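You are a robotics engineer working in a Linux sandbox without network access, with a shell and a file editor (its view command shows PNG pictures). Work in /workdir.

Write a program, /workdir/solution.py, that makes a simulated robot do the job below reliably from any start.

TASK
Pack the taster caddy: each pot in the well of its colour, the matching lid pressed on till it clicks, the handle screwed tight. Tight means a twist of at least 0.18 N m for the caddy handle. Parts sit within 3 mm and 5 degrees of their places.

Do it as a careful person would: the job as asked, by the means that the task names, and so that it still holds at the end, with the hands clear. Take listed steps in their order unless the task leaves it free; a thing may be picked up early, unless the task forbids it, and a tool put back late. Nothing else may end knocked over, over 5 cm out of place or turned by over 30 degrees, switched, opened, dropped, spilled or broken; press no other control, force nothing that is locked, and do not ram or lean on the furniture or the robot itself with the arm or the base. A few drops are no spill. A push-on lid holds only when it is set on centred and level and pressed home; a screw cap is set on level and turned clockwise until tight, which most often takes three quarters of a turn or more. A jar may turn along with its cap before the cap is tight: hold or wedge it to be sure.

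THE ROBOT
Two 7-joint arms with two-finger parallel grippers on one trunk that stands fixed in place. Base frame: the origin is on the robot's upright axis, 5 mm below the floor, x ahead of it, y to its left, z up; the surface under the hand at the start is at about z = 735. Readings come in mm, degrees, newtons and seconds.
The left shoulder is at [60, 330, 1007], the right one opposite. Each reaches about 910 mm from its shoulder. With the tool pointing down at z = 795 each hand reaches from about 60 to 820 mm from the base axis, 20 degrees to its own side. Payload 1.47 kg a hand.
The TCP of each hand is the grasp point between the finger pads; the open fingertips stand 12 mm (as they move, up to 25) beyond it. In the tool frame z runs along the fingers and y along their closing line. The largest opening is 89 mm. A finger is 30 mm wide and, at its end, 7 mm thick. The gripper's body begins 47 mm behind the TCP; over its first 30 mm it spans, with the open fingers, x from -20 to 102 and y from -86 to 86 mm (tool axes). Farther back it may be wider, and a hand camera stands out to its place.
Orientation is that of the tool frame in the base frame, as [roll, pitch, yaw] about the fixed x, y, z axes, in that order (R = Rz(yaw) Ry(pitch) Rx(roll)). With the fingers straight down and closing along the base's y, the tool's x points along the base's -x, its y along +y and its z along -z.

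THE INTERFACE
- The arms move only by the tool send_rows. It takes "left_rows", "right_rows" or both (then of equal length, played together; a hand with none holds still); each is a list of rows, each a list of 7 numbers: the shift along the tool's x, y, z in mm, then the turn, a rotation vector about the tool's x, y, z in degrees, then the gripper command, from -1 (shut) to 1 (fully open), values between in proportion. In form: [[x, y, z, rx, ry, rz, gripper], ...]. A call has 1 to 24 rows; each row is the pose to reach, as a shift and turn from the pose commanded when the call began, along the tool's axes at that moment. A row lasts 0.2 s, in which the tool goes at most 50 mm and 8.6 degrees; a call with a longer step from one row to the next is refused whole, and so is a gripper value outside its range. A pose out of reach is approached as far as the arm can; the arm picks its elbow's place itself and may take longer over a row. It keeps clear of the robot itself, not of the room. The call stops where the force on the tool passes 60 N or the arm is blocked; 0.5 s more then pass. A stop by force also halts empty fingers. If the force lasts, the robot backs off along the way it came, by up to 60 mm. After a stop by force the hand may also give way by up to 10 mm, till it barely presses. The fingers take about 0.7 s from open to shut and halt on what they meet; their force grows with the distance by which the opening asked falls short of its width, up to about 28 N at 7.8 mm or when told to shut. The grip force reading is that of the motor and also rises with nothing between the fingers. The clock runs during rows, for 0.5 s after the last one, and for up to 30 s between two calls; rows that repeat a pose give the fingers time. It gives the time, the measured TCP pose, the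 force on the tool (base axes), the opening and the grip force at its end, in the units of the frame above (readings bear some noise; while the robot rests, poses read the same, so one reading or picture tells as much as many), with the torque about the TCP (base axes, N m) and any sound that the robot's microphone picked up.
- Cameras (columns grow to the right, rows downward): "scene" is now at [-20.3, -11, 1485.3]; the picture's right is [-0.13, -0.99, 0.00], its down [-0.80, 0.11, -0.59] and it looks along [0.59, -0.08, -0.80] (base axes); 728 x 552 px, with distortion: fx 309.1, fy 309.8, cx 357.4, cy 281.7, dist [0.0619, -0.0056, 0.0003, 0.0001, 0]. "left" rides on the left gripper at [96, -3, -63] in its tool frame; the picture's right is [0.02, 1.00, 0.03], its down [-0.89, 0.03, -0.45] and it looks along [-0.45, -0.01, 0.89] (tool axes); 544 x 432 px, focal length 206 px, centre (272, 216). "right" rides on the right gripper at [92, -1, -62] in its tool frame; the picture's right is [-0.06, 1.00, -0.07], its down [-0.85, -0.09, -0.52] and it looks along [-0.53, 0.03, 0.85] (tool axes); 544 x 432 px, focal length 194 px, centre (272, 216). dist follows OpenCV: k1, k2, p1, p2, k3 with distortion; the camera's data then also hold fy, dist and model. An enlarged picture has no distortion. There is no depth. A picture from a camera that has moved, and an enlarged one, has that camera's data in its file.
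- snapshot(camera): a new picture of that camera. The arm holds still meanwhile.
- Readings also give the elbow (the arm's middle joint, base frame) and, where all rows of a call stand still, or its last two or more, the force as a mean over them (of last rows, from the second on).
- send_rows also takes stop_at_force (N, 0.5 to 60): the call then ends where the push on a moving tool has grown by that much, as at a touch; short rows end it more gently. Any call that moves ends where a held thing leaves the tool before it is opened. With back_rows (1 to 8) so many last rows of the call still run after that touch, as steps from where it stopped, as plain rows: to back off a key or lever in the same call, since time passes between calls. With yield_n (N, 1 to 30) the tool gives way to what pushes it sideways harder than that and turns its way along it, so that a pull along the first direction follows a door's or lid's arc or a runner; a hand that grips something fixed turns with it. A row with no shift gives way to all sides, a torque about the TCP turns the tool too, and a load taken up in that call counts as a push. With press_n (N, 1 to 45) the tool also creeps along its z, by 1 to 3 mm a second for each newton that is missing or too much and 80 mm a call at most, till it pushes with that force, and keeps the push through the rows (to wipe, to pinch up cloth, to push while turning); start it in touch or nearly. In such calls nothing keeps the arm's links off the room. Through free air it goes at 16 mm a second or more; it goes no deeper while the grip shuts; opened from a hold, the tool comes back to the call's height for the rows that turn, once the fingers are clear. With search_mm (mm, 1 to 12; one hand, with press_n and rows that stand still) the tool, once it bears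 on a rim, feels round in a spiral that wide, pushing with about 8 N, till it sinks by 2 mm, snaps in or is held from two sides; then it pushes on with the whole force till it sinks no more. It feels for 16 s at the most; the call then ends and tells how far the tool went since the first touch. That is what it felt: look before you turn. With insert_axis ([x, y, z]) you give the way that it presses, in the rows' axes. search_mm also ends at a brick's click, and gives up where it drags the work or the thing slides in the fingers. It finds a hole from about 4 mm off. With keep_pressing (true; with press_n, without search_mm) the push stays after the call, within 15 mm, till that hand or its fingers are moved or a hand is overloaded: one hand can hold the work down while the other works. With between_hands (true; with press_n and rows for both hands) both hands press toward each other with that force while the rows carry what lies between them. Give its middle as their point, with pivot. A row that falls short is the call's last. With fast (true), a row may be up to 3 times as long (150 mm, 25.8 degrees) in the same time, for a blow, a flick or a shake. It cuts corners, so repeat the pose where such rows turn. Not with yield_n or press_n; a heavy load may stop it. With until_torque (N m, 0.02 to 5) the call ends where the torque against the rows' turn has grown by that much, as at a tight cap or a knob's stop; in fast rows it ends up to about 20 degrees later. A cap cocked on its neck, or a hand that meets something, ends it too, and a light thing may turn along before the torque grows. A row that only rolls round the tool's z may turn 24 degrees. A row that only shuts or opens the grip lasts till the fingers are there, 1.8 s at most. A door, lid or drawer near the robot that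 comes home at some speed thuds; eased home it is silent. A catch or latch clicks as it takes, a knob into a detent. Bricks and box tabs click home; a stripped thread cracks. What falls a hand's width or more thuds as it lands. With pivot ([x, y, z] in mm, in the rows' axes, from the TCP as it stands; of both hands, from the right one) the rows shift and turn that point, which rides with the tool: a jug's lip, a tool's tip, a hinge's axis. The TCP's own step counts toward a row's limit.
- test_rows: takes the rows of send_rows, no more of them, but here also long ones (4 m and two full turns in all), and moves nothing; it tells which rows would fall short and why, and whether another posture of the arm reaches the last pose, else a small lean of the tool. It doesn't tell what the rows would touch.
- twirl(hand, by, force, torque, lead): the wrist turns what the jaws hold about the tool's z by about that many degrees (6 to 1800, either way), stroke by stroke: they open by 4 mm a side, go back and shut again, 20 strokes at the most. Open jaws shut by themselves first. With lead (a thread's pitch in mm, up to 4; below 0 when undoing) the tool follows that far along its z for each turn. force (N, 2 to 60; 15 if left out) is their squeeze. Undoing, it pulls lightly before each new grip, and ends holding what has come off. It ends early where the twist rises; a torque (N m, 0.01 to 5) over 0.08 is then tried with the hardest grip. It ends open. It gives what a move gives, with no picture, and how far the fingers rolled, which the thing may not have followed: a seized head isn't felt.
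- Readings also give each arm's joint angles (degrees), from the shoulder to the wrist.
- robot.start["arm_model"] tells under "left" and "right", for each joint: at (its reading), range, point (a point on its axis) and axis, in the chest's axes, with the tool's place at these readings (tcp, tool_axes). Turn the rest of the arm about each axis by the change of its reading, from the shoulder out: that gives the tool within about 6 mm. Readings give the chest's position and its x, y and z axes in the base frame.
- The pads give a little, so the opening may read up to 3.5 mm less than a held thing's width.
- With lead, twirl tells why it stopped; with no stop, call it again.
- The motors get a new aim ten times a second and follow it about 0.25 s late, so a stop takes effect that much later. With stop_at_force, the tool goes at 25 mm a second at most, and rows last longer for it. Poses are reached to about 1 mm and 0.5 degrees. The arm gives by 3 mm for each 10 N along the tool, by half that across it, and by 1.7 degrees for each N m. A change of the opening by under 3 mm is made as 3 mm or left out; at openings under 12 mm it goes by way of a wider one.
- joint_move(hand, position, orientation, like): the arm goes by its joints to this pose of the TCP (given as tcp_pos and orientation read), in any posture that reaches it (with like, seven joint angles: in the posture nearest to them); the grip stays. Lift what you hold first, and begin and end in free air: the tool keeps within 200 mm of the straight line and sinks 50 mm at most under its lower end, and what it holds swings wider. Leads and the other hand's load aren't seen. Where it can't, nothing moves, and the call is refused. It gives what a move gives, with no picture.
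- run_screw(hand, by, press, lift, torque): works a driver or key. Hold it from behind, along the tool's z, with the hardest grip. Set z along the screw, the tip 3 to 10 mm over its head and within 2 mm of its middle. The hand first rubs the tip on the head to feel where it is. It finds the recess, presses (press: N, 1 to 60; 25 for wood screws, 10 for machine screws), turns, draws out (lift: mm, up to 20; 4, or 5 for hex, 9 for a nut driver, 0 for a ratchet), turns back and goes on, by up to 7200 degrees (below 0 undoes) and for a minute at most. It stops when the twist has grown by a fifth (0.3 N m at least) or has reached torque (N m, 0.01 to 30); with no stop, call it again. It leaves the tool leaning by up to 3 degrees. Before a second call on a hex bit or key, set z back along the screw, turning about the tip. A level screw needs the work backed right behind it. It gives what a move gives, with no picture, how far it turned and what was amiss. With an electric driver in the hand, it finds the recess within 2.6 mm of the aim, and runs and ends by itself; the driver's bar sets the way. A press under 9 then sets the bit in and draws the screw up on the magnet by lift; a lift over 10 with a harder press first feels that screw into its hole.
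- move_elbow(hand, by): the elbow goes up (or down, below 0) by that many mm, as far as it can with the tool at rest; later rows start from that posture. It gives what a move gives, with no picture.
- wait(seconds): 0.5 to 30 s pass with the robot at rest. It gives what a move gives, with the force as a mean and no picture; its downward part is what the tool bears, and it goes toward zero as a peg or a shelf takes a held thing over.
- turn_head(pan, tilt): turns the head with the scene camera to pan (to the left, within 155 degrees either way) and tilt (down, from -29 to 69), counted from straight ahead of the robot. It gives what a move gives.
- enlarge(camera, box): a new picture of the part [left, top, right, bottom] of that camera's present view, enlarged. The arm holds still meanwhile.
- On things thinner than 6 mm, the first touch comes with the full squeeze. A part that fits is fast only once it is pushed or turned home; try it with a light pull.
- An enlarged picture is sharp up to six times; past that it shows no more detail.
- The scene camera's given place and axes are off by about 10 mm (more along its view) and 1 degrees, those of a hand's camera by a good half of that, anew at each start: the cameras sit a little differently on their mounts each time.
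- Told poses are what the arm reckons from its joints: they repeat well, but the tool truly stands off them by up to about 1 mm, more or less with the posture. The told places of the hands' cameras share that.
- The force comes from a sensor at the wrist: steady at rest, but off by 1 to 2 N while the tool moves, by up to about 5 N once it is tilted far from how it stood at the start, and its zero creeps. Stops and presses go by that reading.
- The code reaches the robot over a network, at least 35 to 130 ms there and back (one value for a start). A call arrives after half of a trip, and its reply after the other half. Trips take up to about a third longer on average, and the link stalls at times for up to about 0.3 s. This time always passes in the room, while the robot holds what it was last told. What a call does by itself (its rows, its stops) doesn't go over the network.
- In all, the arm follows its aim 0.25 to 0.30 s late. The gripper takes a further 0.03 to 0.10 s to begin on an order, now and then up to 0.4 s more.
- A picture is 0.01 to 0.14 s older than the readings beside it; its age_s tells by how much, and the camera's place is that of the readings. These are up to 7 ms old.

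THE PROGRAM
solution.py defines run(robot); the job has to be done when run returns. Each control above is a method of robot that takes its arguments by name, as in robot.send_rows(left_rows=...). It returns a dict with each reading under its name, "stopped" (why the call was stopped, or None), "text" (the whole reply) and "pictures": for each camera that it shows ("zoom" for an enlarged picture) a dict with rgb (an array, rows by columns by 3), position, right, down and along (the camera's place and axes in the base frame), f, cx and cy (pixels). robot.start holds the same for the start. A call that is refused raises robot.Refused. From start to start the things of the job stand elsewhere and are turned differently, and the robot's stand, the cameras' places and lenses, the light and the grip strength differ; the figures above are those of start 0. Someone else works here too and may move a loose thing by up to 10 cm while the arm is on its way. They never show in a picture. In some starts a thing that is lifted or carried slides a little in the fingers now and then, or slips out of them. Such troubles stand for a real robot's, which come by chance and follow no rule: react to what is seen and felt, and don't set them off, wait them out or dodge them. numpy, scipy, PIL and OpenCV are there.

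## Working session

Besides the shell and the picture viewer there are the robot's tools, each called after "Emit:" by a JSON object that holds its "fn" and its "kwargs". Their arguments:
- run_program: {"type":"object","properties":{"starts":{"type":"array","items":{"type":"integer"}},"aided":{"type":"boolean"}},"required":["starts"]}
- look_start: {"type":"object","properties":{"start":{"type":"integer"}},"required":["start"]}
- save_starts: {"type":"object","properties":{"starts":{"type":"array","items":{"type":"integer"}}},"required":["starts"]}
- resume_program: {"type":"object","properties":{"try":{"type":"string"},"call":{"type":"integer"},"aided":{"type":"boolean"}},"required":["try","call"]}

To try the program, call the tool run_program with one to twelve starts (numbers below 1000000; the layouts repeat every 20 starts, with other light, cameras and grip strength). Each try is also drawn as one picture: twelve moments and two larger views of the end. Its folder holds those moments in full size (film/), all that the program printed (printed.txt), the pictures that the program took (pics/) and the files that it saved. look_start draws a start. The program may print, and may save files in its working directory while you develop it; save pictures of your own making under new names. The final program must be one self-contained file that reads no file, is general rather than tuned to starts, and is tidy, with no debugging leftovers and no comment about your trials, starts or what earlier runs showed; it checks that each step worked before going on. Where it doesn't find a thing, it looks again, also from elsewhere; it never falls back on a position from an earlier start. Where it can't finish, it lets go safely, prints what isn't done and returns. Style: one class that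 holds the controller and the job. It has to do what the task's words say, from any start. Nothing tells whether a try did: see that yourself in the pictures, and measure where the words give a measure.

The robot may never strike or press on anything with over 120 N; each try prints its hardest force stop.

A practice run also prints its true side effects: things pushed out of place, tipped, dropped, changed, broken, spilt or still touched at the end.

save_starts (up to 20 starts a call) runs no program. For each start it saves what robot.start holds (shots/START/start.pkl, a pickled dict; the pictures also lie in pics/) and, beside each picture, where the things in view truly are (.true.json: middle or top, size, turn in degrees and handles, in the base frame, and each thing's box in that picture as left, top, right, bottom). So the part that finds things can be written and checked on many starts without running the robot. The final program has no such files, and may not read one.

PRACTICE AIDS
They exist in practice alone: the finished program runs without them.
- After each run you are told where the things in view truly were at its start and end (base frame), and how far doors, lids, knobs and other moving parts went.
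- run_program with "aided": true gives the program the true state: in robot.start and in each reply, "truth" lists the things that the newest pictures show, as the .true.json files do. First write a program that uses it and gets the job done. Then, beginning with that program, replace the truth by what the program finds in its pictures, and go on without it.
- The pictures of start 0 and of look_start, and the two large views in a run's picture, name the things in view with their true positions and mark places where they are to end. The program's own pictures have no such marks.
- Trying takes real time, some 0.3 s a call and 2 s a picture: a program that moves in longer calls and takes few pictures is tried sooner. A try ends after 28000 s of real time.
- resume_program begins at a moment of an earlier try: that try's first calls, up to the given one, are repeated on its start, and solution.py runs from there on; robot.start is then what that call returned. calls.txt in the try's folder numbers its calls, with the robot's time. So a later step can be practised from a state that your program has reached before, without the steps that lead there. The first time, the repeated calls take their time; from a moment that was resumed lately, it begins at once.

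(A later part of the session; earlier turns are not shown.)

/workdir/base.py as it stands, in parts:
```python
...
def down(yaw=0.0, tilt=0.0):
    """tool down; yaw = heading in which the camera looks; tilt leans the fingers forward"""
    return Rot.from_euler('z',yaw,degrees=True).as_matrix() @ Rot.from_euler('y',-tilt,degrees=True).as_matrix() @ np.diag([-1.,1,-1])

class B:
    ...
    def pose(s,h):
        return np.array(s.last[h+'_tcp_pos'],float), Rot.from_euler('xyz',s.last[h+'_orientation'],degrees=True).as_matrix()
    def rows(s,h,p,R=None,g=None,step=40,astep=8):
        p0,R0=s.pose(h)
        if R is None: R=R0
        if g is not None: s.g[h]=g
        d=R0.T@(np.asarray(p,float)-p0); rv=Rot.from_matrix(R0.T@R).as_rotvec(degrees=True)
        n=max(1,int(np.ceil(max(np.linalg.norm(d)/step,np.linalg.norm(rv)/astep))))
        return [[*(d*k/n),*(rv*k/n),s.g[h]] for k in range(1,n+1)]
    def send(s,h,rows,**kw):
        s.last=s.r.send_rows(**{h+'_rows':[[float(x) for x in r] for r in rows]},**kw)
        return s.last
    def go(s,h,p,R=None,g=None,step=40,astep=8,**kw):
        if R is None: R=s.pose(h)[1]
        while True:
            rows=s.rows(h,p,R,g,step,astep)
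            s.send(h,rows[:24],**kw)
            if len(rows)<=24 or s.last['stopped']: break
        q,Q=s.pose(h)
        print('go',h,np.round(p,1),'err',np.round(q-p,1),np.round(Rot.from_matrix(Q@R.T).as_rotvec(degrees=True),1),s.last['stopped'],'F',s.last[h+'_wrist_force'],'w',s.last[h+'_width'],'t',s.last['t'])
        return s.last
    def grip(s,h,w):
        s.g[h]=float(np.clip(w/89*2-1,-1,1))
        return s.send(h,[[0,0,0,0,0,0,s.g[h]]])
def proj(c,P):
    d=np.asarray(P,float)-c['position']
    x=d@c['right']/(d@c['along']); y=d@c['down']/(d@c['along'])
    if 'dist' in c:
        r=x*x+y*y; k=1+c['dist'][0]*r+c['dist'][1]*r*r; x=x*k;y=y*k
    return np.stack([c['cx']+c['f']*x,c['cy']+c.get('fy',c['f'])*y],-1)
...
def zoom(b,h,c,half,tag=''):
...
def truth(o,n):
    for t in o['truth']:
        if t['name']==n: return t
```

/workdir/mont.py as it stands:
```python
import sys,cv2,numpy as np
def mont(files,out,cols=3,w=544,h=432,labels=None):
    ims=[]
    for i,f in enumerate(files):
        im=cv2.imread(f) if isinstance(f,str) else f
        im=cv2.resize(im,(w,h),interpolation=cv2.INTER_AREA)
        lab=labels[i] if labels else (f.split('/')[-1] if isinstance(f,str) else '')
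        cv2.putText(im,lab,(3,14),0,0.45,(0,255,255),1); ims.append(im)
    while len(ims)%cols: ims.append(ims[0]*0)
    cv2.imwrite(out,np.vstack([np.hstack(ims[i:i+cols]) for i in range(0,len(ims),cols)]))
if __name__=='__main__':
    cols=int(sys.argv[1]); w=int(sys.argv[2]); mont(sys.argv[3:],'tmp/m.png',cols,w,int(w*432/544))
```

```bash
cd /workdir; cat > lst.py <<'EOF'
import pickle,json,sys
def things(i):
    th={}
    for c in ['scene','left','right']:
        for t in json.load(open(f'shots/{i}/pics/000_{c}.true.json'))['things']:
            th[(t['name'],tuple(t.get('centre',t.get('top',[]))))]=t
    return list(th.values())
if __name__=='__main__':
  for i in sys.argv[1:]:
    out=[]
    for t in things(i):
        if 'size' not in t: continue
        n=t['name'].replace('cracker ','').replace('pot lid','lid').replace('caddy parts ','').replace('caddy ','').replace('taster ','')
        x=n+' '+','.join(str(int(x)) for x in t['centre'])
        if n in('caddy','handle'): x+=' yaw%d sz%d'%(t['yaw'],t['size'][0] if n=='caddy' else t['size'][2])
        if t['tilt']: x+=' T%d'%t['tilt']
        out.append(x)
    print(i,' | '.join(out))
EOF
python3 lst.py 0 20 40 7 27 47 500007 19 39 59 1019
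```

```text
0 caddy 601,-33,757 yaw-163 sz182 | red pot 663,-196,774 | green pot 511,-338,774 | orange pot 426,237,774 | cream pot 638,282,774 | red lid 583,182,750 | green lid 467,-258,750 | orange lid 438,131,750 | cream lid 388,-152,746 T8 | handle 426,-352,758 yaw-116 sz114 T83 | board 549,207,739 | board 540,-263,739 | leaflet 860,-4,868
20 caddy 601,-33,757 yaw-163 sz182 | red pot 663,-196,774 | green pot 511,-338,774 | orange pot 426,237,774 | cream pot 638,282,774 | red lid 583,182,750 | green lid 467,-258,750 | orange lid 438,131,750 | cream lid 388,-152,746 T8 | handle 427,-351,758 yaw-116 sz114 T83 | board 549,207,739 | board 540,-263,739 | leaflet 860,-4,868
40 caddy 601,-33,757 yaw-163 sz182 | red pot 663,-196,774 | green pot 511,-338,774 | orange pot 426,237,774 | cream pot 638,282,774 | red lid 583,182,750 | green lid 467,-258,750 | orange lid 438,131,750 | cream lid 388,-151,746 T8 | handle 427,-350,758 yaw-116 sz114 T83 | board 540,-263,739 | board 549,207,739
7 caddy 668,-205,744 yaw-19 sz181 | red pot 678,-14,760 | green pot 644,-459,760 | orange pot 799,39,760 | cream pot 513,-526,760 | red lid 498,-416,737 | green lid 456,-287,729 | orange lid 590,86,737 | cream lid 426,-437,737 | handle 551,-338,744 yaw138 sz113 T93 | board 548,-445,727 | board 662,74,727
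27 caddy 668,-205,744 yaw-19 sz181 | red pot 678,-14,760 | green pot 644,-459,760 | orange pot 799,39,760 | cream pot 513,-526,760 | red lid 498,-416,737 | green lid 456,-287,729 | orange lid 590,86,737 | cream lid 426,-437,737 | handle 562,-326,744 yaw139 sz113 T93 | board 662,74,727 | board 548,-445,727
47 caddy 668,-205,744 yaw-19 sz181 | red pot 678,-14,760 | green pot 644,-459,760 | orange pot 799,39,760 | cream pot 513,-526,760 | red lid 498,-416,737 | green lid 456,-287,729 | orange lid 590,86,737 | cream lid 426,-437,737 | handle 552,-338,744 yaw138 sz113 T93 | board 548,-445,727
500007 caddy 668,-205,744 yaw-19 sz181 | red pot 678,-14,760 | green pot 644,-459,760 | orange pot 799,39,760 | cream pot 513,-526,760 | red lid 498,-416,737 | green lid 456,-287,729 | orange lid 590,86,737 | cream lid 426,-437,737 | handle 551,-338,744 yaw138 sz113 T93 | board 548,-445,727
19 caddy 695,27,748 yaw-83 sz170 | red pot 491,-149,759 T10 | green pot 787,333,756 | orange pot 804,-192,760 T11 | cream pot 762,186,759 T10 | red lid 480,196,741 | green lid 578,-140,741 | orange lid 660,313,741 | cream lid 538,-293,741 | handle 730,-255,751 yaw-130 sz106 T89 | board 601,253,731 | board 652,-225,731
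39 caddy 695,27,748 yaw-83 sz170 | red pot 498,-149,760 T12 | green pot 786,333,756 | orange pot 797,-191,761 T15 | cream pot 762,186,759 T10 | red lid 480,196,741 | green lid 579,-140,741 | orange lid 660,313,741 | cream lid 538,-292,741 | handle 726,-258,751 yaw-138 sz106 T89 | board 601,253,731 | board 652,-224,731
59 caddy 695,27,748 yaw-83 sz170 | red pot 500,-150,760 T13 | green pot 786,333,756 | orange pot 797,-192,761 T15 | cream pot 764,186,759 T10 | red lid 480,196,741 | green lid 579,-140,741 | orange lid 660,313,741 | cream lid 538,-292,741 | handle 727,-256,751 yaw-137 sz106 T89 | board 601,253,731 | board 652,-224,731
1019 caddy 695,27,748 yaw-83 sz170 | red pot 500,-150,760 T13 | green pot 787,333,756 | orange pot 798,-192,761 T14 | cream pot 764,186,759 T10 | red lid 480,196,741 | green lid 578,-140,741 | orange lid 660,313,741 | cream lid 538,-293,741 | handle 726,-259,751 yaw-138 sz106 T89 | board 601,253,731 | board 652,-225,731
```

```bash
cd /workdir; cat > meas.py <<'EOF'
import pickle,numpy as np,cv2
from scipy.spatial.transform import Rotation as Rot
from scipy.optimize import least_squares
from mont import mont
np.set_printoptions(suppress=True,precision=2,linewidth=200)
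def cam(v,m):
    A=np.array([v['right'],v['down'],v['along']]).T
    U,_,Vt=np.linalg.svd(A); A=U@Vt
    return v['position']+A@m[:3], A@Rot.from_rotvec(m[3:6],degrees=True).as_matrix()
def proj(v,m,P):
    c,A=cam(v,m); d=(P-c)@A; f=v['f']*(1+(m[6]/100 if len(m)>6 else 0))
    return d[...,:2]/d[...,2:]*f+[v['cx']-.5,v['cy']-.5]
def circ(c,r,n=48,ax=(0,0,1)):
    ax=np.array(ax,float); ax/=np.linalg.norm(ax); u=np.cross(ax,[1,0.1,0]); u/=np.linalg.norm(u); w=np.cross(ax,u)
    a=np.arange(n)*2*np.pi/n; return c+r*(np.outer(np.cos(a),u)+np.outer(np.sin(a),w)), np.outer(-np.sin(a),u)+np.outer(np.cos(a),w)
def edges(v,m,P,T,rng):
    if 'img' not in v: v['img']=cv2.GaussianBlur(v['rgb'].astype(np.float32),(0,0),0.8)
    u=proj(v,m,P); t=proj(v,m,P+T*0.1)-u; t/=np.linalg.norm(t,axis=1)[:,None]; n=np.c_[t[:,1],-t[:,0]]
    s=np.arange(-rng,rng+.1,.5); q=(u[:,None]+n[:,None]*s[None,:,None]).astype(np.float32)
    pr=cv2.remap(v['img'],q[...,0],q[...,1],cv2.INTER_LINEAR,borderMode=cv2.BORDER_REPLICATE)
    g=np.linalg.norm(pr[:,2:]-pr[:,:-2],axis=2); k=np.clip(g.argmax(1),1,g.shape[1]-2); i=np.arange(len(k))
    a,b,c=g[i,k-1],g[i,k],g[i,k+1]; off=s[k+1]+.5*np.clip(.5*(a-c)/np.minimum(a-2*b+c,-1e-6),-1,1)
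    return u+n*off[:,None],n,(b>3)&(b>=a)&(b>=c)
def draw(v,m,P,im=None,col=(255,255,0)):
    if im is None: im=np.ascontiguousarray(v['rgb'][...,::-1])
    for u in proj(v,m,P): cv2.circle(im,(int(round(u[0])),int(round(u[1]))),1,col,-1)
    return im
if __name__=='__main__':
    L=pickle.load(open('runs/004_start0/log.pkl','rb')); V=[v for v in L if v['tag']=='caddy']
    def model(x):
        Ps=[];Ts=[]
        for k in range(4):
            a=np.radians(x[3]+45+90*k); c=np.array([x[0]+x[4]*np.cos(a),x[1]+x[4]*np.sin(a),x[2]])
            for r in x[5:7]:
                P,T=circ(c,r); Ps.append(P);Ts.append(T)
        return np.vstack(Ps),np.vstack(Ts)
    for nf in (6,7):
      x=np.r_[601,-33,767,-163,68,36,28.5,np.zeros(nf)]
      for rng in [7,7,7,6,5,4,3,3]:
        P,T=model(x); E=[edges(v,x[7:],P,T,rng) for v in V]
        def res(x):
            P,T=model(x); return np.concatenate([(((proj(v,x[7:],P)-e)*n).sum(1))[ok] for v,(e,n,ok) in zip(V,E)]+[x[7:10]/5,x[10:]/.6])
        r=least_squares(res,x,loss='soft_l1',f_scale=.5); x=r.x
      print(x,np.median(abs(r.fun))); print(np.sqrt(np.diag(np.linalg.inv(r.jac.T@r.jac))))
    mont([draw(v,x[7:],model(x)[0]) for v in V],'tmp/m.png')
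EOF
python3 meas.py
```

```text
[ 599.62  -31.49  751.7  -162.33   73.56   36.93   27.87   12.5     2.48   12.02    2.37   -2.48   -1.26] 0.7899904266514869
[0.14 0.13 0.74 0.12 0.12 0.07 0.07 0.48 0.51 0.57 0.1  0.12 0.11]
[ 598.83  -31.    745.79 -161.92   73.71   36.89   27.91   13.62    1.48   33.24    3.14   -2.81   -1.91   -8.58] 0.6891351490464787
[0.13 0.12 0.72 0.1  0.1  0.06 0.05 0.31 0.52 1.05 0.11 0.09 0.09 0.43]
```

View /workdir/tmp/m.png

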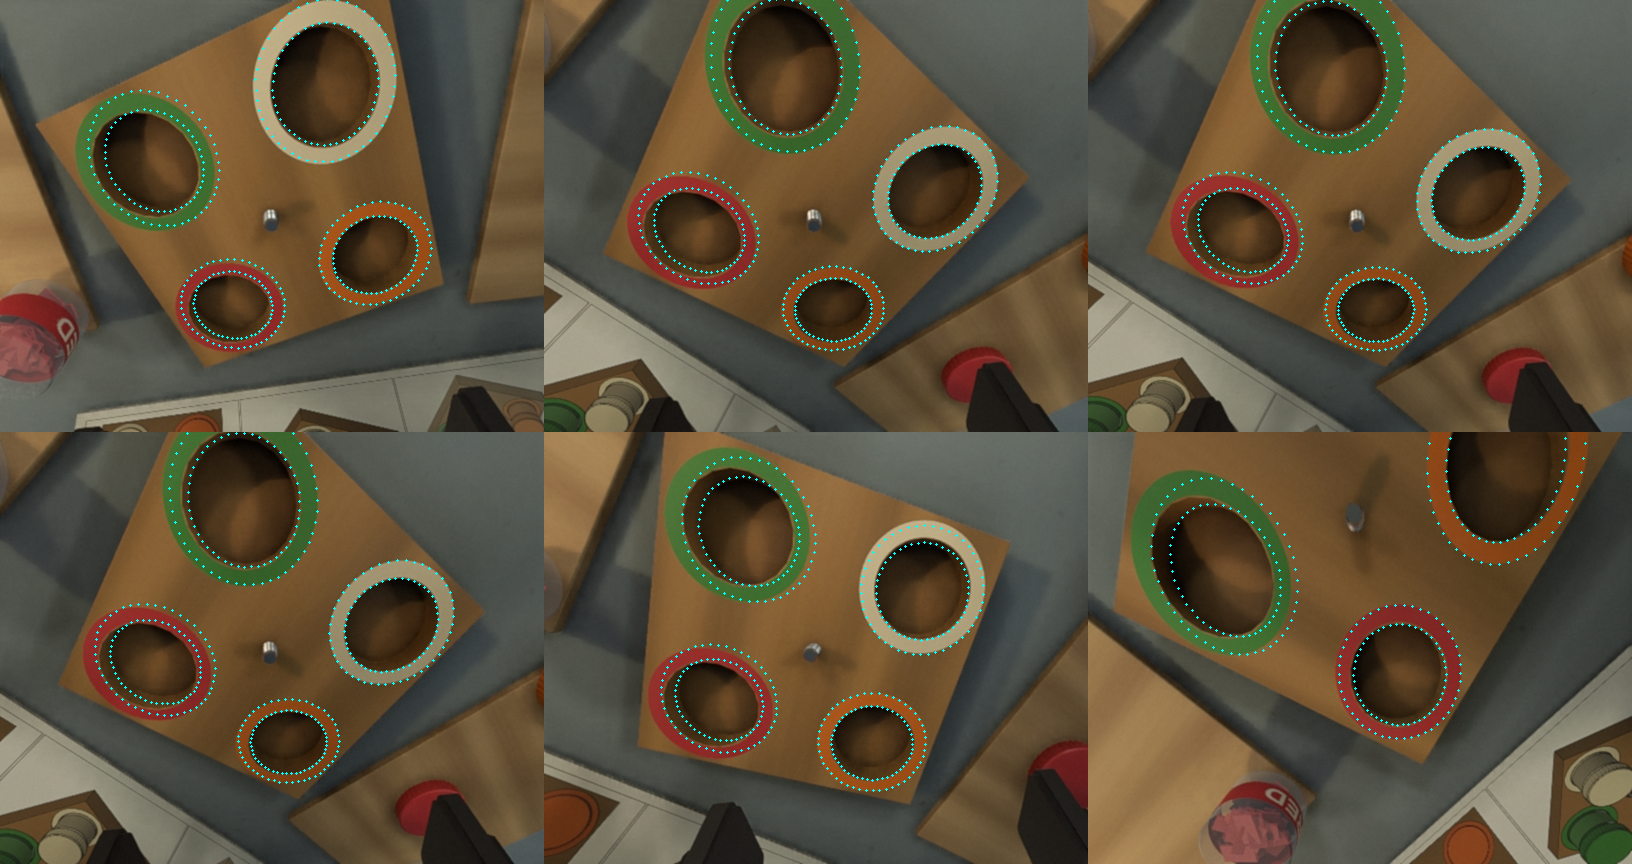

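```bash
cd /workdir; sed -i 's/x=np.r_\[601,-33,767,-163,68,36,28.5/x=np.r_[599,-36,765,-163,73.5,36,28/; s/for rng in \[7,7,7,6,5,4,3,3\]/for rng in [9,9,8,8,7,7,7,7,6,5,4,3,3]/' meas.py; python3 meas.py; python3 - <<'EOF'
from meas import *
L=pickle.load(open('runs/004_start0/log.pkl','rb')); V=[v for v in L if v['tag']=='caddy']
ims=[]
for v in V:
    g=np.arange(-125,125,.5); X,Y=np.meshgrid(601-g,-33-g,indexing='ij')
    u=proj(v,np.zeros(6),np.dstack([X,Y,X*0+765])).astype(np.float32)
    ims.append(cv2.remap(v['rgb'][...,::-1],u[...,0],u[...,1],cv2.INTER_LINEAR))
mont([ims[0],ims[1],ims[4]],'tmp/m2.png',3,500,500)
EOF
```

```text
[ 601.25  -33.41  763.39 -162.93   72.55   36.33   27.51    2.7    -1.84    6.64    0.02   -0.5     0.41] 0.2762657949602964
[0.06 0.06 0.3  0.05 0.06 0.03 0.03 0.18 0.22 0.26 0.04 0.04 0.05]
[ 601.26  -33.44  763.49 -162.93   72.52   36.32   27.5     2.65   -1.9     6.23   -0.01   -0.5     0.42    0.2 ] 0.2735945103308046
[0.07 0.07 0.32 0.05 0.06 0.04 0.03 0.18 0.24 0.56 0.06 0.04 0.05 0.24]
```

View /workdir/tmp/m2.png

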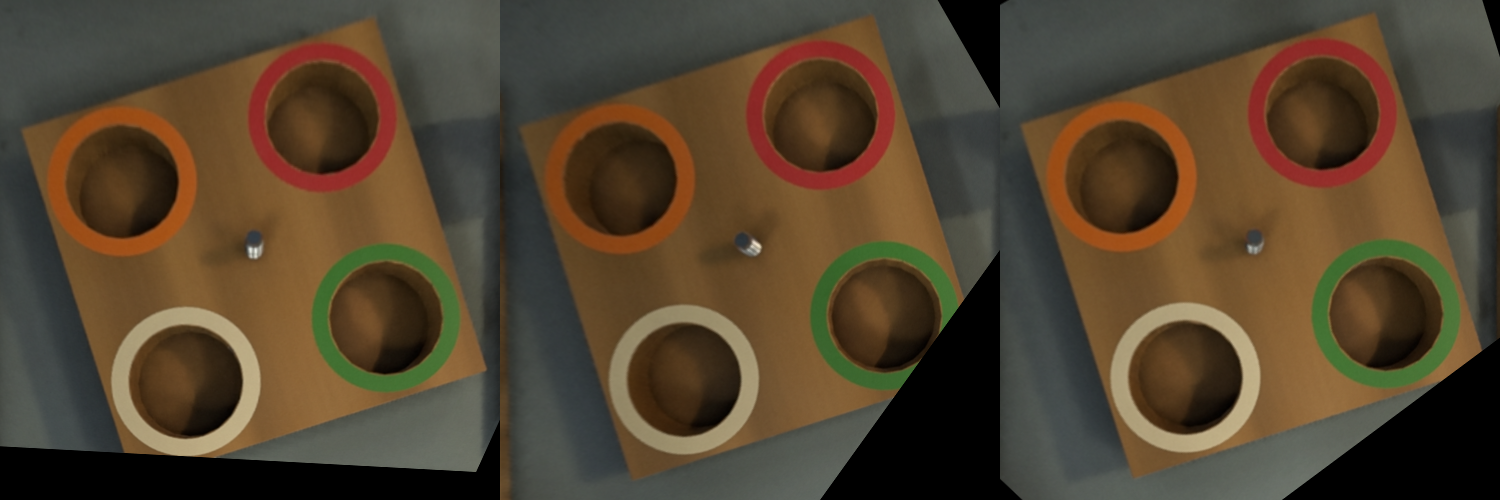

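```bash
cd /workdir; python3 - <<'EOF'
from meas import *
L=pickle.load(open('runs/004_start0/log.pkl','rb'))
m=np.array([2.7,-1.84,6.64,0.02,-0.5,0.41]); s=1.07
ims=[]
for v in L:
    if v['tag']=='caddy handle':
        print([t for t in v['truth'] if t['name']=='caddy handle'])
        c=np.array([426,-352,758.]); best=None
        az=np.radians(78); ax=np.array([np.cos(az)*np.sin(np.radians(83)),np.sin(az)*np.sin(np.radians(83)),np.cos(np.radians(83))])
        cc,A=cam(v,m); sd=np.cross(ax,c-cc); sd/=np.linalg.norm(sd)
        a,b=np.meshgrid((np.arange(544)-272)/4*s,(np.arange(432)-216)/4*s)
        u=proj(v,m,c+a[...,None]*ax+b[...,None]*sd).astype(np.float32)
        im=cv2.convertScaleAbs(cv2.remap(v['rgb'][...,::-1],u[...,0],u[...,1],cv2.INTER_LINEAR),alpha=1.6)
        for k in range(-6,7):
            im[::4,272+k*40]=(255,255,0)
            if abs(k)<3: im[216+k*40,::4]=(255,255,0)
        ims.append(im)
    if v['tag']=='green cracker pot':
        c=np.array([511,-338,743.7]); im=None
        for h in (0,56): im=draw(v,m,circ(c+[0,0,h*s],25*s)[0],im)
        for h in (17,39): im=draw(v,m,circ(c+[0,0,h*s],25*s)[0],im,(255,0,255))
        ims.append(im)
    if v['tag']=='green pot lid':
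        c=np.array([467,-258,743.7]); im=None
        for h in (0,12): im=draw(v,m,circ(c+[0,0,h*s],28.3*s)[0],im)
        ims.append(im)
mont(ims,'tmp/m.png',3)
EOF
```

```text
[{'name': 'caddy handle', 'centre': [426.0, -352.0, 758.0], 'size': [36.0, 36.0, 114.0], 'yaw': -116.0, 'tilt': 83, 'foot_top_z': [733.0, 782.0]}]
[{'name': 'caddy handle', 'centre': [426.0, -352.0, 758.0], 'size': [36.0, 36.0, 114.0], 'yaw': -116.0, 'tilt': 83, 'foot_top_z': [733.0, 782.0]}]
[{'name': 'caddy handle', 'centre': [426.0, -352.0, 758.0], 'size': [36.0, 36.0, 114.0], 'yaw': -116.0, 'tilt': 83, 'foot_top_z': [733.0, 782.0]}]
```

View /workdir/tmp/m.png

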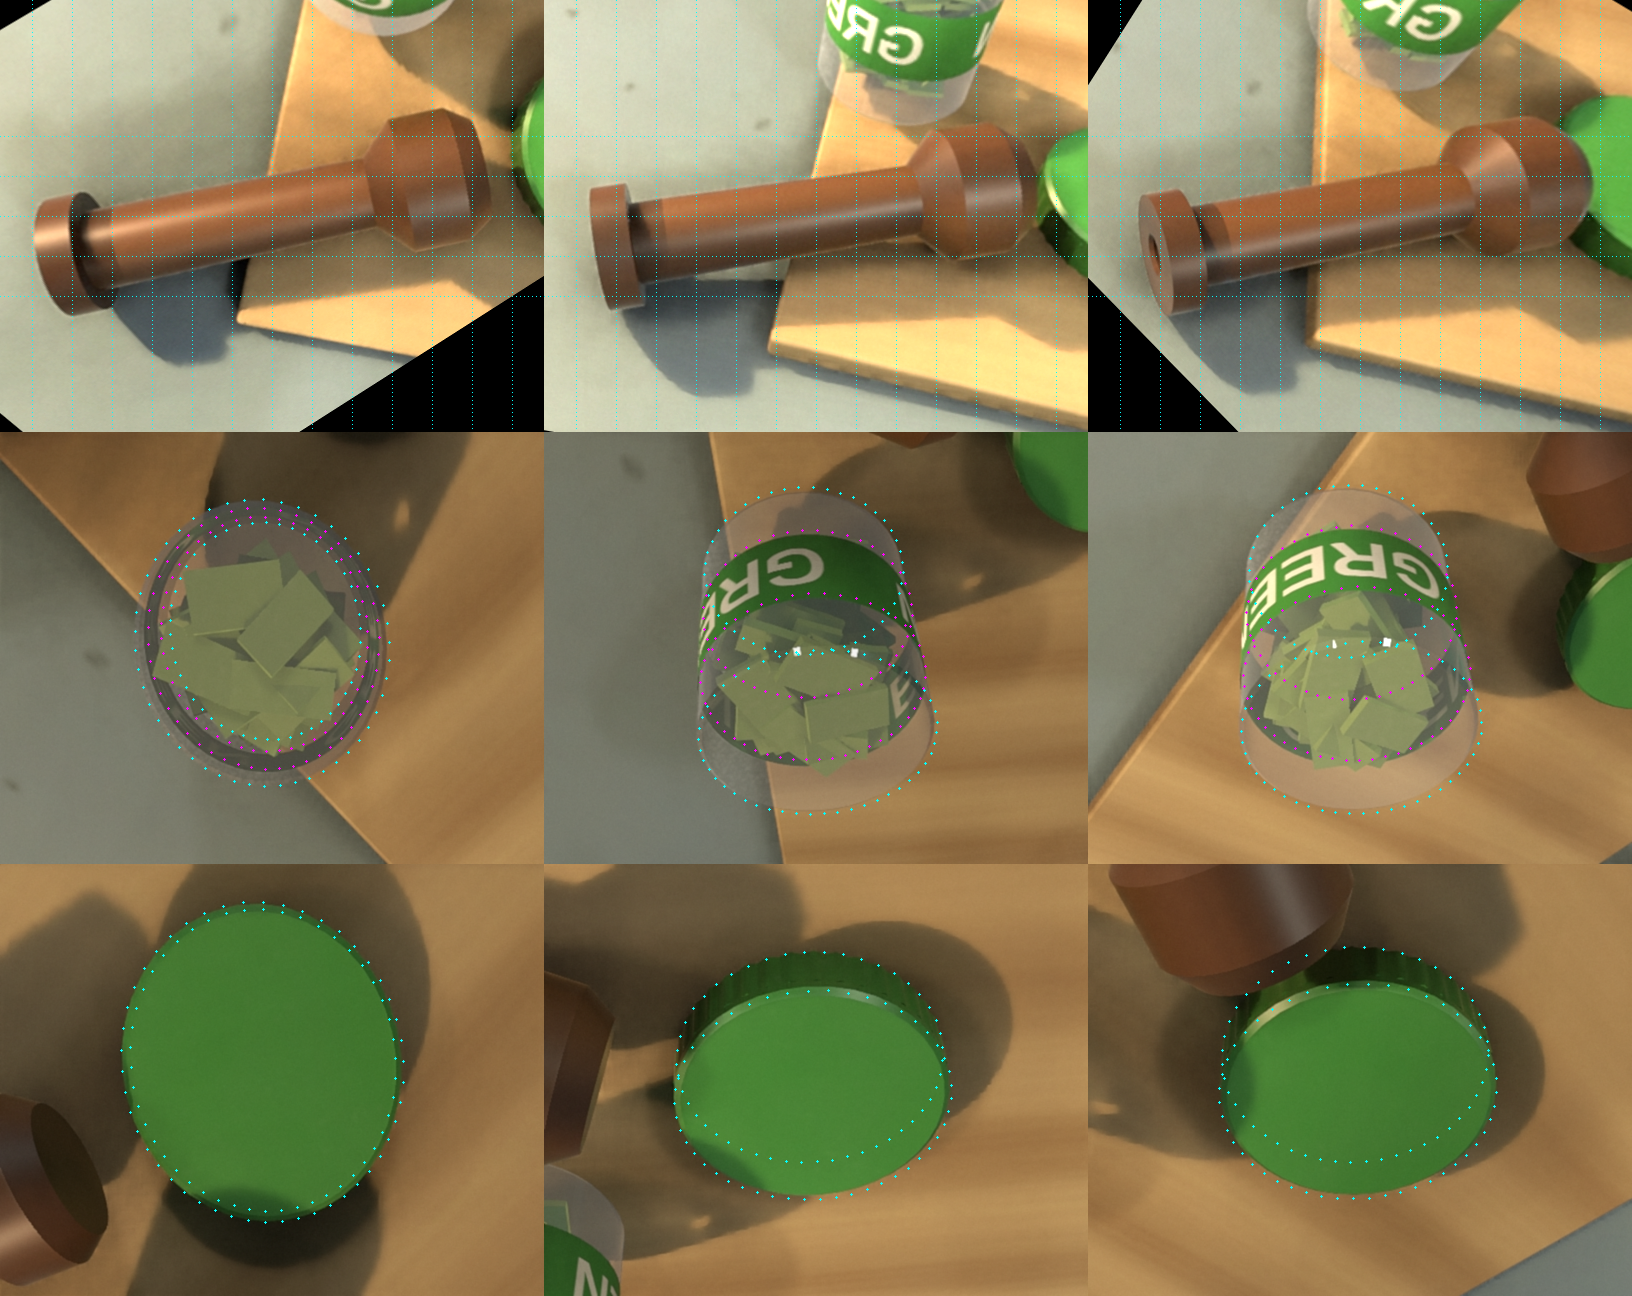

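```bash
cd /workdir; cat >> base.py <<'EOF'
def tip(w): return np.interp(w,[0,20,35,50,62,75,89],[24.1,25.2,24.5,22.8,20.5,17.4,12.2])
def show(b,h,tag,n=None):
    l=b.last; t=truth(b.r.snapshot(camera=h),n) if n else None
    ex=[x for x in l['text'].split('\n')[20:] if not x.startswith(('chest','head'))]
    print(tag,l['t'],l[h+'_tcp_pos'],'F',l[h+'_wrist_force'],'T',l[h+'_ft_torque'],'w',l[h+'_width'],l[h+'_grasp_force'],ex,{k:v for k,v in t.items() if k not in('name','size')} if t else '')
EOF
sed -i "s/^        print('go',h/        if s.last['stopped'] or np.linalg.norm(q-p)>2.5: print('go',h/" base.py
cat base.py > solution.py; cat >> solution.py <<'EOF'
def run(robot):
    b=B(robot); h='right'; s=1.07
    r=b.go('left',[400,400,1050],down(0))
    C=np.array([601.25,-33.4]); a=np.radians(-162.93+45); W=C+72.6*np.array([np.cos(a),np.sin(a)]); print(W)
    R=down(-10)
    b.go(h,[511,-338,860],R,g=.7); b.go(h,[511,-338,802],R,step=15); b.go(h,[511,-338,802],R)
    b.grip(h,50); show(b,h,'grip','green cracker pot')
    b.go(h,[511,-338,850],R,step=15); show(b,h,'lift','green cracker pot'); zoom(b,h,[511,-338,825],60)
    b.go(h,[*W,850],R); b.go(h,[*W,828],R,step=10); b.go(h,[*W,828],R);show(b,h,'over','green cracker pot'); zoom(b,h,[*W,790],75)
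    b.go(h,[*W,790],R,step=3,stop_at_force=5); show(b,h,'in','green cracker pot')
    b.send(h,[[0,0,0,0,0,0,b.g[h]]]*5,press_n=6); show(b,h,'pressed','green cracker pot')
    b.grip(h,70); b.go(h,[*W,870],R); show(b,h,'left','green cracker pot'); zoom(b,h,[*W,780],60)
    R=down(-80); z=743.7+tip(60)+2.5
    b.go(h,[467,-258,870],R,g=.7); b.go(h,[467,-258,z],R,step=15); b.go(h,[467,-258,z],R)
    b.grip(h,50); show(b,h,'grip','green pot lid')
    b.go(h,[467,-258,850],R,step=15); show(b,h,'lift','green pot lid'); zoom(b,h,[467,-258,830],60)
    b.go(h,[*W,850],R); b.go(h,[*W,830],R,step=10); b.go(h,[*W,830],R);show(b,h,'over','green pot lid'); zoom(b,h,[*W,800],60)
    b.go(h,[*W,800],R,step=2,stop_at_force=3); show(b,h,'touch','green pot lid')
    for f in [3,6,10,15,20,28,36,44]:
        b.send(h,[[0,0,0,0,0,0,b.g[h]]]*6,press_n=f); show(b,h,f'press{f}','green pot lid')
        if 'click' in b.last['text']: print({k:v for k,v in b.last.items() if k not in('text','truth') and not k.startswith(('left','right'))}); break
    b.grip(h,75); b.go(h,[*W,870],R); show(b,h,'left','green pot lid'); zoom(b,h,[*W,790],60)
EOF
```

```text
(no output)
```

Emit:
{"fn": "run_program", "kwargs": {"starts": [0], "aided": true}}

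```text
start 0: the program ran to its end; ended at 56 s after 58 calls; force stops 0; side effects: the hand isn't clear of caddy lid green; picture: runs/006_start0/film.png
truly, at the start (base frame, mm): taster caddy middle [601.0, -33.0, 757.0], turned -163.0 degrees; red cracker pot middle [663.0, -196.0, 774.0], turned -109.0 degrees; green cracker pot middle [511.0, -338.0, 774.0], turned -122.0 degrees; orange cracker pot middle [426.0, 237.0, 774.0], turned 36.0 degrees; cream cracker pot middle [638.0, 282.0, 774.0], turned 121.0 degrees; red pot lid middle [583.0, 182.0, 750.0], turned 75.0 degrees; green pot lid middle [467.0, -258.0, 750.0], turned 62.0 degrees; orange pot lid middle [438.0, 131.0, 750.0], turned 111.0 degrees; cream pot lid middle [388.0, -152.0, 746.0], turned -114.0 degrees; caddy handle middle [426.0, -352.0, 758.0], turned -116.0 degrees; caddy parts board middle [549.0, 207.0, 739.0], turned -89.0 degrees; caddy parts board middle [540.0, -263.0, 739.0], turned -90.0 degrees; caddy leaflet middle [860.0, -4.0, 868.0], turned -87.0 degrees
truly, at the end (base frame, mm): taster caddy middle [603.0, -32.0, 757.0], turned -162.0 degrees; red cracker pot middle [663.0, -196.0, 774.0], turned -109.0 degrees; green cracker pot middle [570.0, -96.0, 776.0], turned -121.0 degrees; orange cracker pot middle [426.0, 237.0, 774.0], turned 36.0 degrees; cream cracker pot middle [638.0, 282.0, 774.0], turned 121.0 degrees; red pot lid middle [583.0, 182.0, 750.0], turned 75.0 degrees; green pot lid middle [570.0, -96.0, 803.0], turned 66.0 degrees; orange pot lid middle [438.0, 131.0, 750.0], turned 111.0 degrees; cream pot lid middle [388.0, -152.0, 746.0], turned -114.0 degrees; caddy handle middle [368.0, -435.0, 753.0], turned 17.0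 degrees; caddy parts board middle [540.0, -263.0, 739.0], turned -90.0 degrees; caddy leaflet middle [860.0, -4.0, 868.0], turned -87.0 degrees; caddy parts board middle [549.0, 207.0, 739.0], turned -89.0 degrees
truly, parts that move: brown mailer left front ear turns from 90 (shut) to 0 (open) degrees: -0 at the start, -0 to -0 on the way, -0 at the end; brown mailer left inner wall turns from 90 (shut) to 0 (open) degrees: 0 at the start, 0 to 0 on the way, 0 at the end; brown mailer left wall top turns from 90 (shut) to 0 (open) degrees: 0 at the start, 0 to 0 on the way, 0 at the end; brown mailer left outer wall turns from 90 (shut) to 0 (open) degrees: 0 at the start, 0 to 0 on the way, 0 at the end; brown mailer front wall turns from 90 (shut) to 0 (open) degrees: 0 at the start, 0 to 0 on the way, 0 at the end
, 829.5] F [-0.1, 0.1, -0.4] T [-0.01, -0.02, 0.0] w 60.4 27.3 [] {'centre': [567.0, -98.0, 813.0], 'yaw': 62.0, 'tilt': 0, 'foot_top_z': [806.0, 819.0]}
go right [567.2 -97.5 800. ] err [ 0.7  0.3 21.1] [ 0.5  0.3 -0.1] stopped in row 7 (right hand): the force on the tool changed by as much as was asked; the commanded pose now lies on the row's line, as far along as the tool got F [0.0, 0.1, 0.8] w 60.4 t 37.3
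touch 37.3 [567.9, -97.2, 821.1] F [0.0, 0.1, 0.8] T [-0.03, -0.01, 0.0] w 60.4 27.0 ["stopped in row 7 (right hand): the force on the tool changed by as much as was asked; the commanded pose now lies on the row's line, as far along as the tool got"] {'centre': [568.0, -97.0, 804.0], 'yaw': 62.0, 'tilt': 1, 'foot_top_z': [797.0, 811.0]}
press3 39.2 [567.6, -97.1, 820.8] F [0.4, -0.5, 2.9] T [-0.06, -0.01, 0.01] w 60.4 26.9 [] {'centre': [567.0, -97.0, 804.0], 'yaw': 62.0, 'tilt': 1, 'foot_top_z': [797.0, 811.0]}
press6 41.1 [568.1, -96.9, 820.4] F [-0.7, -0.8, 6.1] T [-0.08, -0.02, 0.0] w 60.4 27.3 [] {'centre': [568.0, -97.0, 804.0], 'yaw': 62.0, 'tilt': 1, 'foot_top_z': [797.0, 811.0]}
press10 43.0 [568.2, -97.0, 819.5] F [-2.5, -1.9, 9.9] T [-0.07, 0.07, -0.01] w 60.4 27.4 ['heard: snap'] {'centre': [568.0, -97.0, 803.0], 'yaw': 62.0, 'tilt': 0, 'foot_top_z': [796.0, 809.0]}
press15 44.8 [568.3, -97.0, 819.5] F [-4.7, -2.0, 14.8] T [-0.12, 0.17, -0.02] w 60.4 27.4 [] {'centre': [568.0, -97.0, 803.0], 'yaw': 62.0, 'tilt': 0, 'foot_top_z': [796.0, 809.0]}
press20 46.7 [568.4, -96.9, 819.5] F [-7.3, -3.2, 19.9] T [-0.13, 0.24, -0.01] w 60.4 27.2 [] {'centre': [568.0, -96.0, 803.0], 'yaw': 62.0, 'tilt': 0, 'foot_top_z': [796.0, 809.0]}
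press28 48.6 [568.5, -96.4, 814.0] F [-10.0, -4.8, 25.0] T [-0.11, 0.36, -0.03] w 60.0 25.5 [] {'centre': [568.0, -96.0, 803.0], 'yaw': 64.0, 'tilt': 0, 'foot_top_z': [796.0, 809.0]}
press36 50.5 [569.0, -95.0, 799.3] F [-6.3, -2.5, 22.3] T [-0.07, 0.19, 0.0] w 59.2 25.1 [] {'centre': [569.0, -96.0, 803.0], 'yaw': 66.0, 'tilt': 0, 'foot_top_z': [796.0, 809.0]}
press44 52.3 [569.9, -94.1, 783.4] F [-13.3, -4.6, 41.0] T [-0.34, 0.64, -0.07] w 61.2 26.3 [] {'centre': [570.0, -96.0, 803.0], 'yaw': 66.0, 'tilt': 0, 'foot_top_z': [796.0, 809.0]}
go right [567.2 -97.5 870. ] err [ -2.6  -3.2 -26.4] [-0.   0.  -0.1] None F [0.2, -0.1, -0.6] w 75.2 t 55.9
left 55.9 [564.6, -100.7, 843.6] F [0.2, -0.1, -0.6] T [0.01, 0.03, 0.0] w 75.2 0.0 [] {'centre': [570.0, -96.0, 803.0], 'yaw': 66.0, 'tilt': 0, 'foot_top_z': [796.0, 809.0]}
```

```bash
cd /workdir; d=$(ls -d runs/* | tail -1); head -12 $d/printed.txt; python3 mont.py 3 450 $d/pics/*zoom.png
```

```text
[567.24470532 -97.54358841]
grip 8.5 [510.7, -338.9, 801.6] F [0.4, -0.2, -0.1] T [-0.01, 0.1, 0.01] w 53.6 18.5 [] {'centre': [511.0, -339.0, 774.0], 'yaw': -122.0, 'tilt': 0, 'foot_top_z': [744.0, 804.0]}
lift 9.9 [510.2, -337.5, 850.2] F [0.1, 0.0, -1.1] T [0.01, 0.02, 0.0] w 53.6 18.2 [] {'centre': [510.0, -338.0, 822.0], 'yaw': -122.0, 'tilt': 1, 'foot_top_z': [792.0, 853.0]}
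over 15.9 [566.5, -97.2, 827.5] F [-0.1, 0.1, -1.1] T [-0.02, -0.02, 0.01] w 53.6 18.6 [] {'centre': [566.0, -97.0, 799.0], 'yaw': -122.0, 'tilt': 0, 'foot_top_z': [769.0, 830.0]}
go right [567.2 -97.5 790. ] err [ 1.   0.6 14.1] [ 0.1 -0.   0. ] stopped in row 11 (right hand): the force on the tool changed by as much as was asked; the commanded pose now lies on the row's line, as far along as the tool got F [-0.3, -0.1, 0.1] w 53.6 t 18.9
in 18.9 [568.2, -96.9, 804.1] F [-0.3, -0.1, 0.1] T [0.02, -0.02, 0.0] w 53.6 18.8 ["stopped in row 11 (right hand): the force on the tool changed by as much as was asked; the commanded pose now lies on the row's line, as far along as the tool got"] {'centre': [568.0, -97.0, 776.0], 'yaw': -122.0, 'tilt': 0, 'foot_top_z': [746.0, 806.0]}
pressed 20.5 [568.1, -96.7, 804.1] F [-0.7, -0.5, 4.1] T [-0.03, -0.07, -0.03] w 53.6 18.4 [] {'centre': [568.0, -97.0, 776.0], 'yaw': -122.0, 'tilt': 0, 'foot_top_z': [746.0, 806.0]}
go right [567.2 -97.5 870. ] err [-0.7 -0.9 -3.3] [-0.3  0.2 -0.1] None F [0.2, 0.0, -0.1] w 70.0 t 23.2
left 23.2 [566.5, -98.4, 866.7] F [0.2, 0.0, -0.1] T [0.01, 0.02, 0.0] w 70.0 0.1 [] {'centre': [568.0, -97.0, 776.0], 'yaw': -122.0, 'tilt': 0, 'foot_top_z': [746.0, 806.0]}
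grip 29.7 [467.5, -257.7, 767.1] F [0.5, -0.1, 0.6] T [0.01, 0.06, 0.0] w 60.4 27.2 [] {'centre': [467.0, -258.0, 750.0], 'yaw': 62.0, 'tilt': 0, 'foot_top_z': [744.0, 757.0]}
lift 31.6 [466.6, -258.6, 850.2] F [0.2, -0.1, -0.2] T [0.01, 0.03, -0.01] w 60.4 27.1 [] {'centre': [466.0, -258.0, 833.0], 'yaw': 62.0, 'tilt': 1, 'foot_top_z': [826.0, 840.0]}
over 35.2 [567.1, -97.9, 829.5] F [-0.1, 0.1, -0.4] T [-0.01, -0.02, 0.0] w 60.4 27.3 [] {'centre': [567.0, -98.0, 813.0], 'yaw': 62.0, 'tilt': 0, 'foot_top_z': [806.0, 819.0]}
```

View /workdir/tmp/m.png

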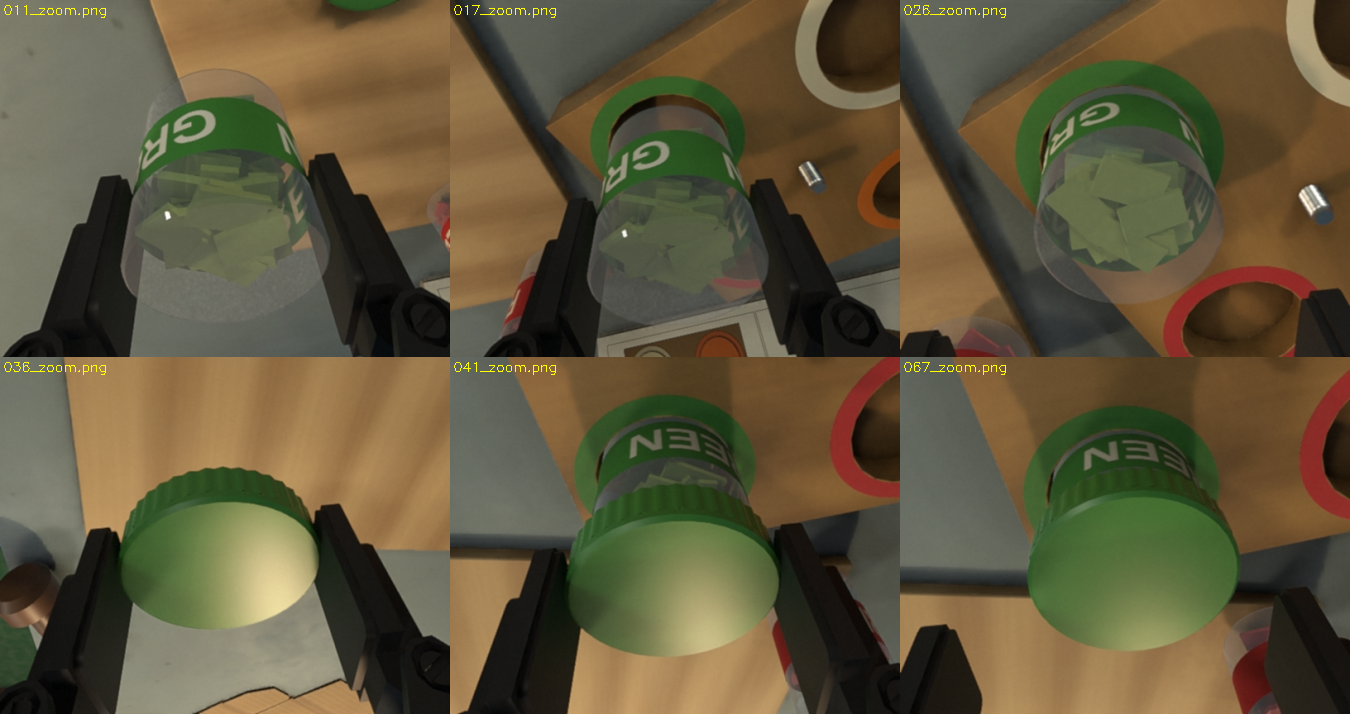

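```bash
cd /workdir; python3 -c "
import pickle
for v in pickle.load(open('runs/006_start0/log.pkl','rb')): print([ (t['centre'],t['tilt']) for t in v['truth'] if t['name']=='caddy handle'])"
cat base.py > solution.py; cat >> solution.py <<'EOF'
def arc(b,h,pt,loc,yaw,t0,t1,n=12):
    p0,R0=b.pose(h); rows=[]
    for t in np.linspace(t0,t1,n+1)[1:]:
        R=down(yaw,t); p=pt(t)-R@loc
        rows.append([*(R0.T@(p-p0)),*Rot.from_matrix(R0.T@R).as_rotvec(degrees=True),b.g[h]])
    b.send(h,rows)
def run(robot):
    b=B(robot); h='right'; s=1.07; N='caddy handle'
    r=b.go('left',[400,400,1050],down(0))
    az=np.radians(68); ax=np.array([np.cos(az)*.9925,np.sin(az)*.9925,.122]); c=np.array([426,-352,758.])+ax*8
    R=down(68,7)
    b.go(h,[426,-352,900],down(-150),g=0); b.go(h,c+[0,0,80],R); b.go(h,c-R@[0,0,15],R,step=15)
    b.grip(h,0); show(b,h,'grip',N)
    b.go(h,c+[0,0,100],R,step=15); zoom(b,h,c+[0,0,85],80)
    R=down(-70,1.3); b.go(h,[440,-40,850],down(-180)); b.go(h,[440,-40,800],R); b.go(h,[440,-40,755],R,step=3,stop_at_force=3); show(b,h,'laid',N)
    b.grip(h,32); show(b,h,'open',N)
    arc(b,h,lambda t:np.array([440,-40,735.3+3+15*abs(np.sin(np.radians(t)))])+down(-70)@[14*np.tan(np.radians(-t))*.3,0,0],np.array([0,0,25.]),-70,0,-50); show(b,h,'tilted',N)
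    b.grip(h,0); show(b,h,'grip',N); zoom(b,h,None,None)
    p,R=b.pose(h); b.go(h,p+[0,0,80],R,step=15); q=p+R@[0,0,22]+[0,0,80]
    arc(b,h,lambda t:q,np.array([0,0,22.]),-70,-50,38.7,14); show(b,h,'upright',N); print(b.last['right_joint angles'])
    p,R=b.pose(h); b.go(h,p-[0,0,45],R,step=3,stop_at_force=3); show(b,h,'stood',N)
    robot.enlarge(camera='scene',box=[230,220,430,370])
    b.grip(h,50); show(b,h,'open',N); p,R=b.pose(h); b.go(h,p-R@[0,0,100],R,step=20); show(b,h,'away',N)
    t=truth(robot.snapshot(camera=h),N); c=np.array(t['centre']); top=t['foot_top_z'][1]
    R=down(0); b.go(h,[c[0],c[1],top+50],R,g=.2); zoom(b,h,c,80); b.go(h,[c[0],c[1],top-10],R,step=15); b.go(h,[c[0],c[1],top-10],R)
    b.grip(h,0); show(b,h,'grip',N); b.go(h,[c[0],c[1],top+45],R,step=15); show(b,h,'lift',N)
    b.go(h,[601.25,-33.4,top+45],R); b.go(h,[601.25,-33.4,top+37],R); show(b,h,'over',N); zoom(b,h,[601,-33,800],70)
    b.go(h,[601.25,-33.4,top+10],R,step=2,stop_at_force=3); show(b,h,'touch',N)
    b.send(h,[[0,0,0,0,0,0,-1]]*5,press_n=6); show(b,h,'press',N); zoom(b,h,[601,-33,780],50)
    for k in range(6):
        b.send(h,[[0,0,0,0,0,8*i,-1] for i in range(1,7)],press_n=6,until_torque=0.12); show(b,h,'turn',N); print(truth(b.last,'taster caddy'))
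        if b.last['stopped']: break
EOF
```

```text
[([426.0, -352.0, 758.0], 83)]
[([426.0, -352.0, 758.0], 83)]
[([426.0, -352.0, 758.0], 83)]
[([368.0, -435.0, 753.0], 89)]
[([368.0, -435.0, 753.0], 89)]
[([368.0, -435.0, 753.0], 89)]
```

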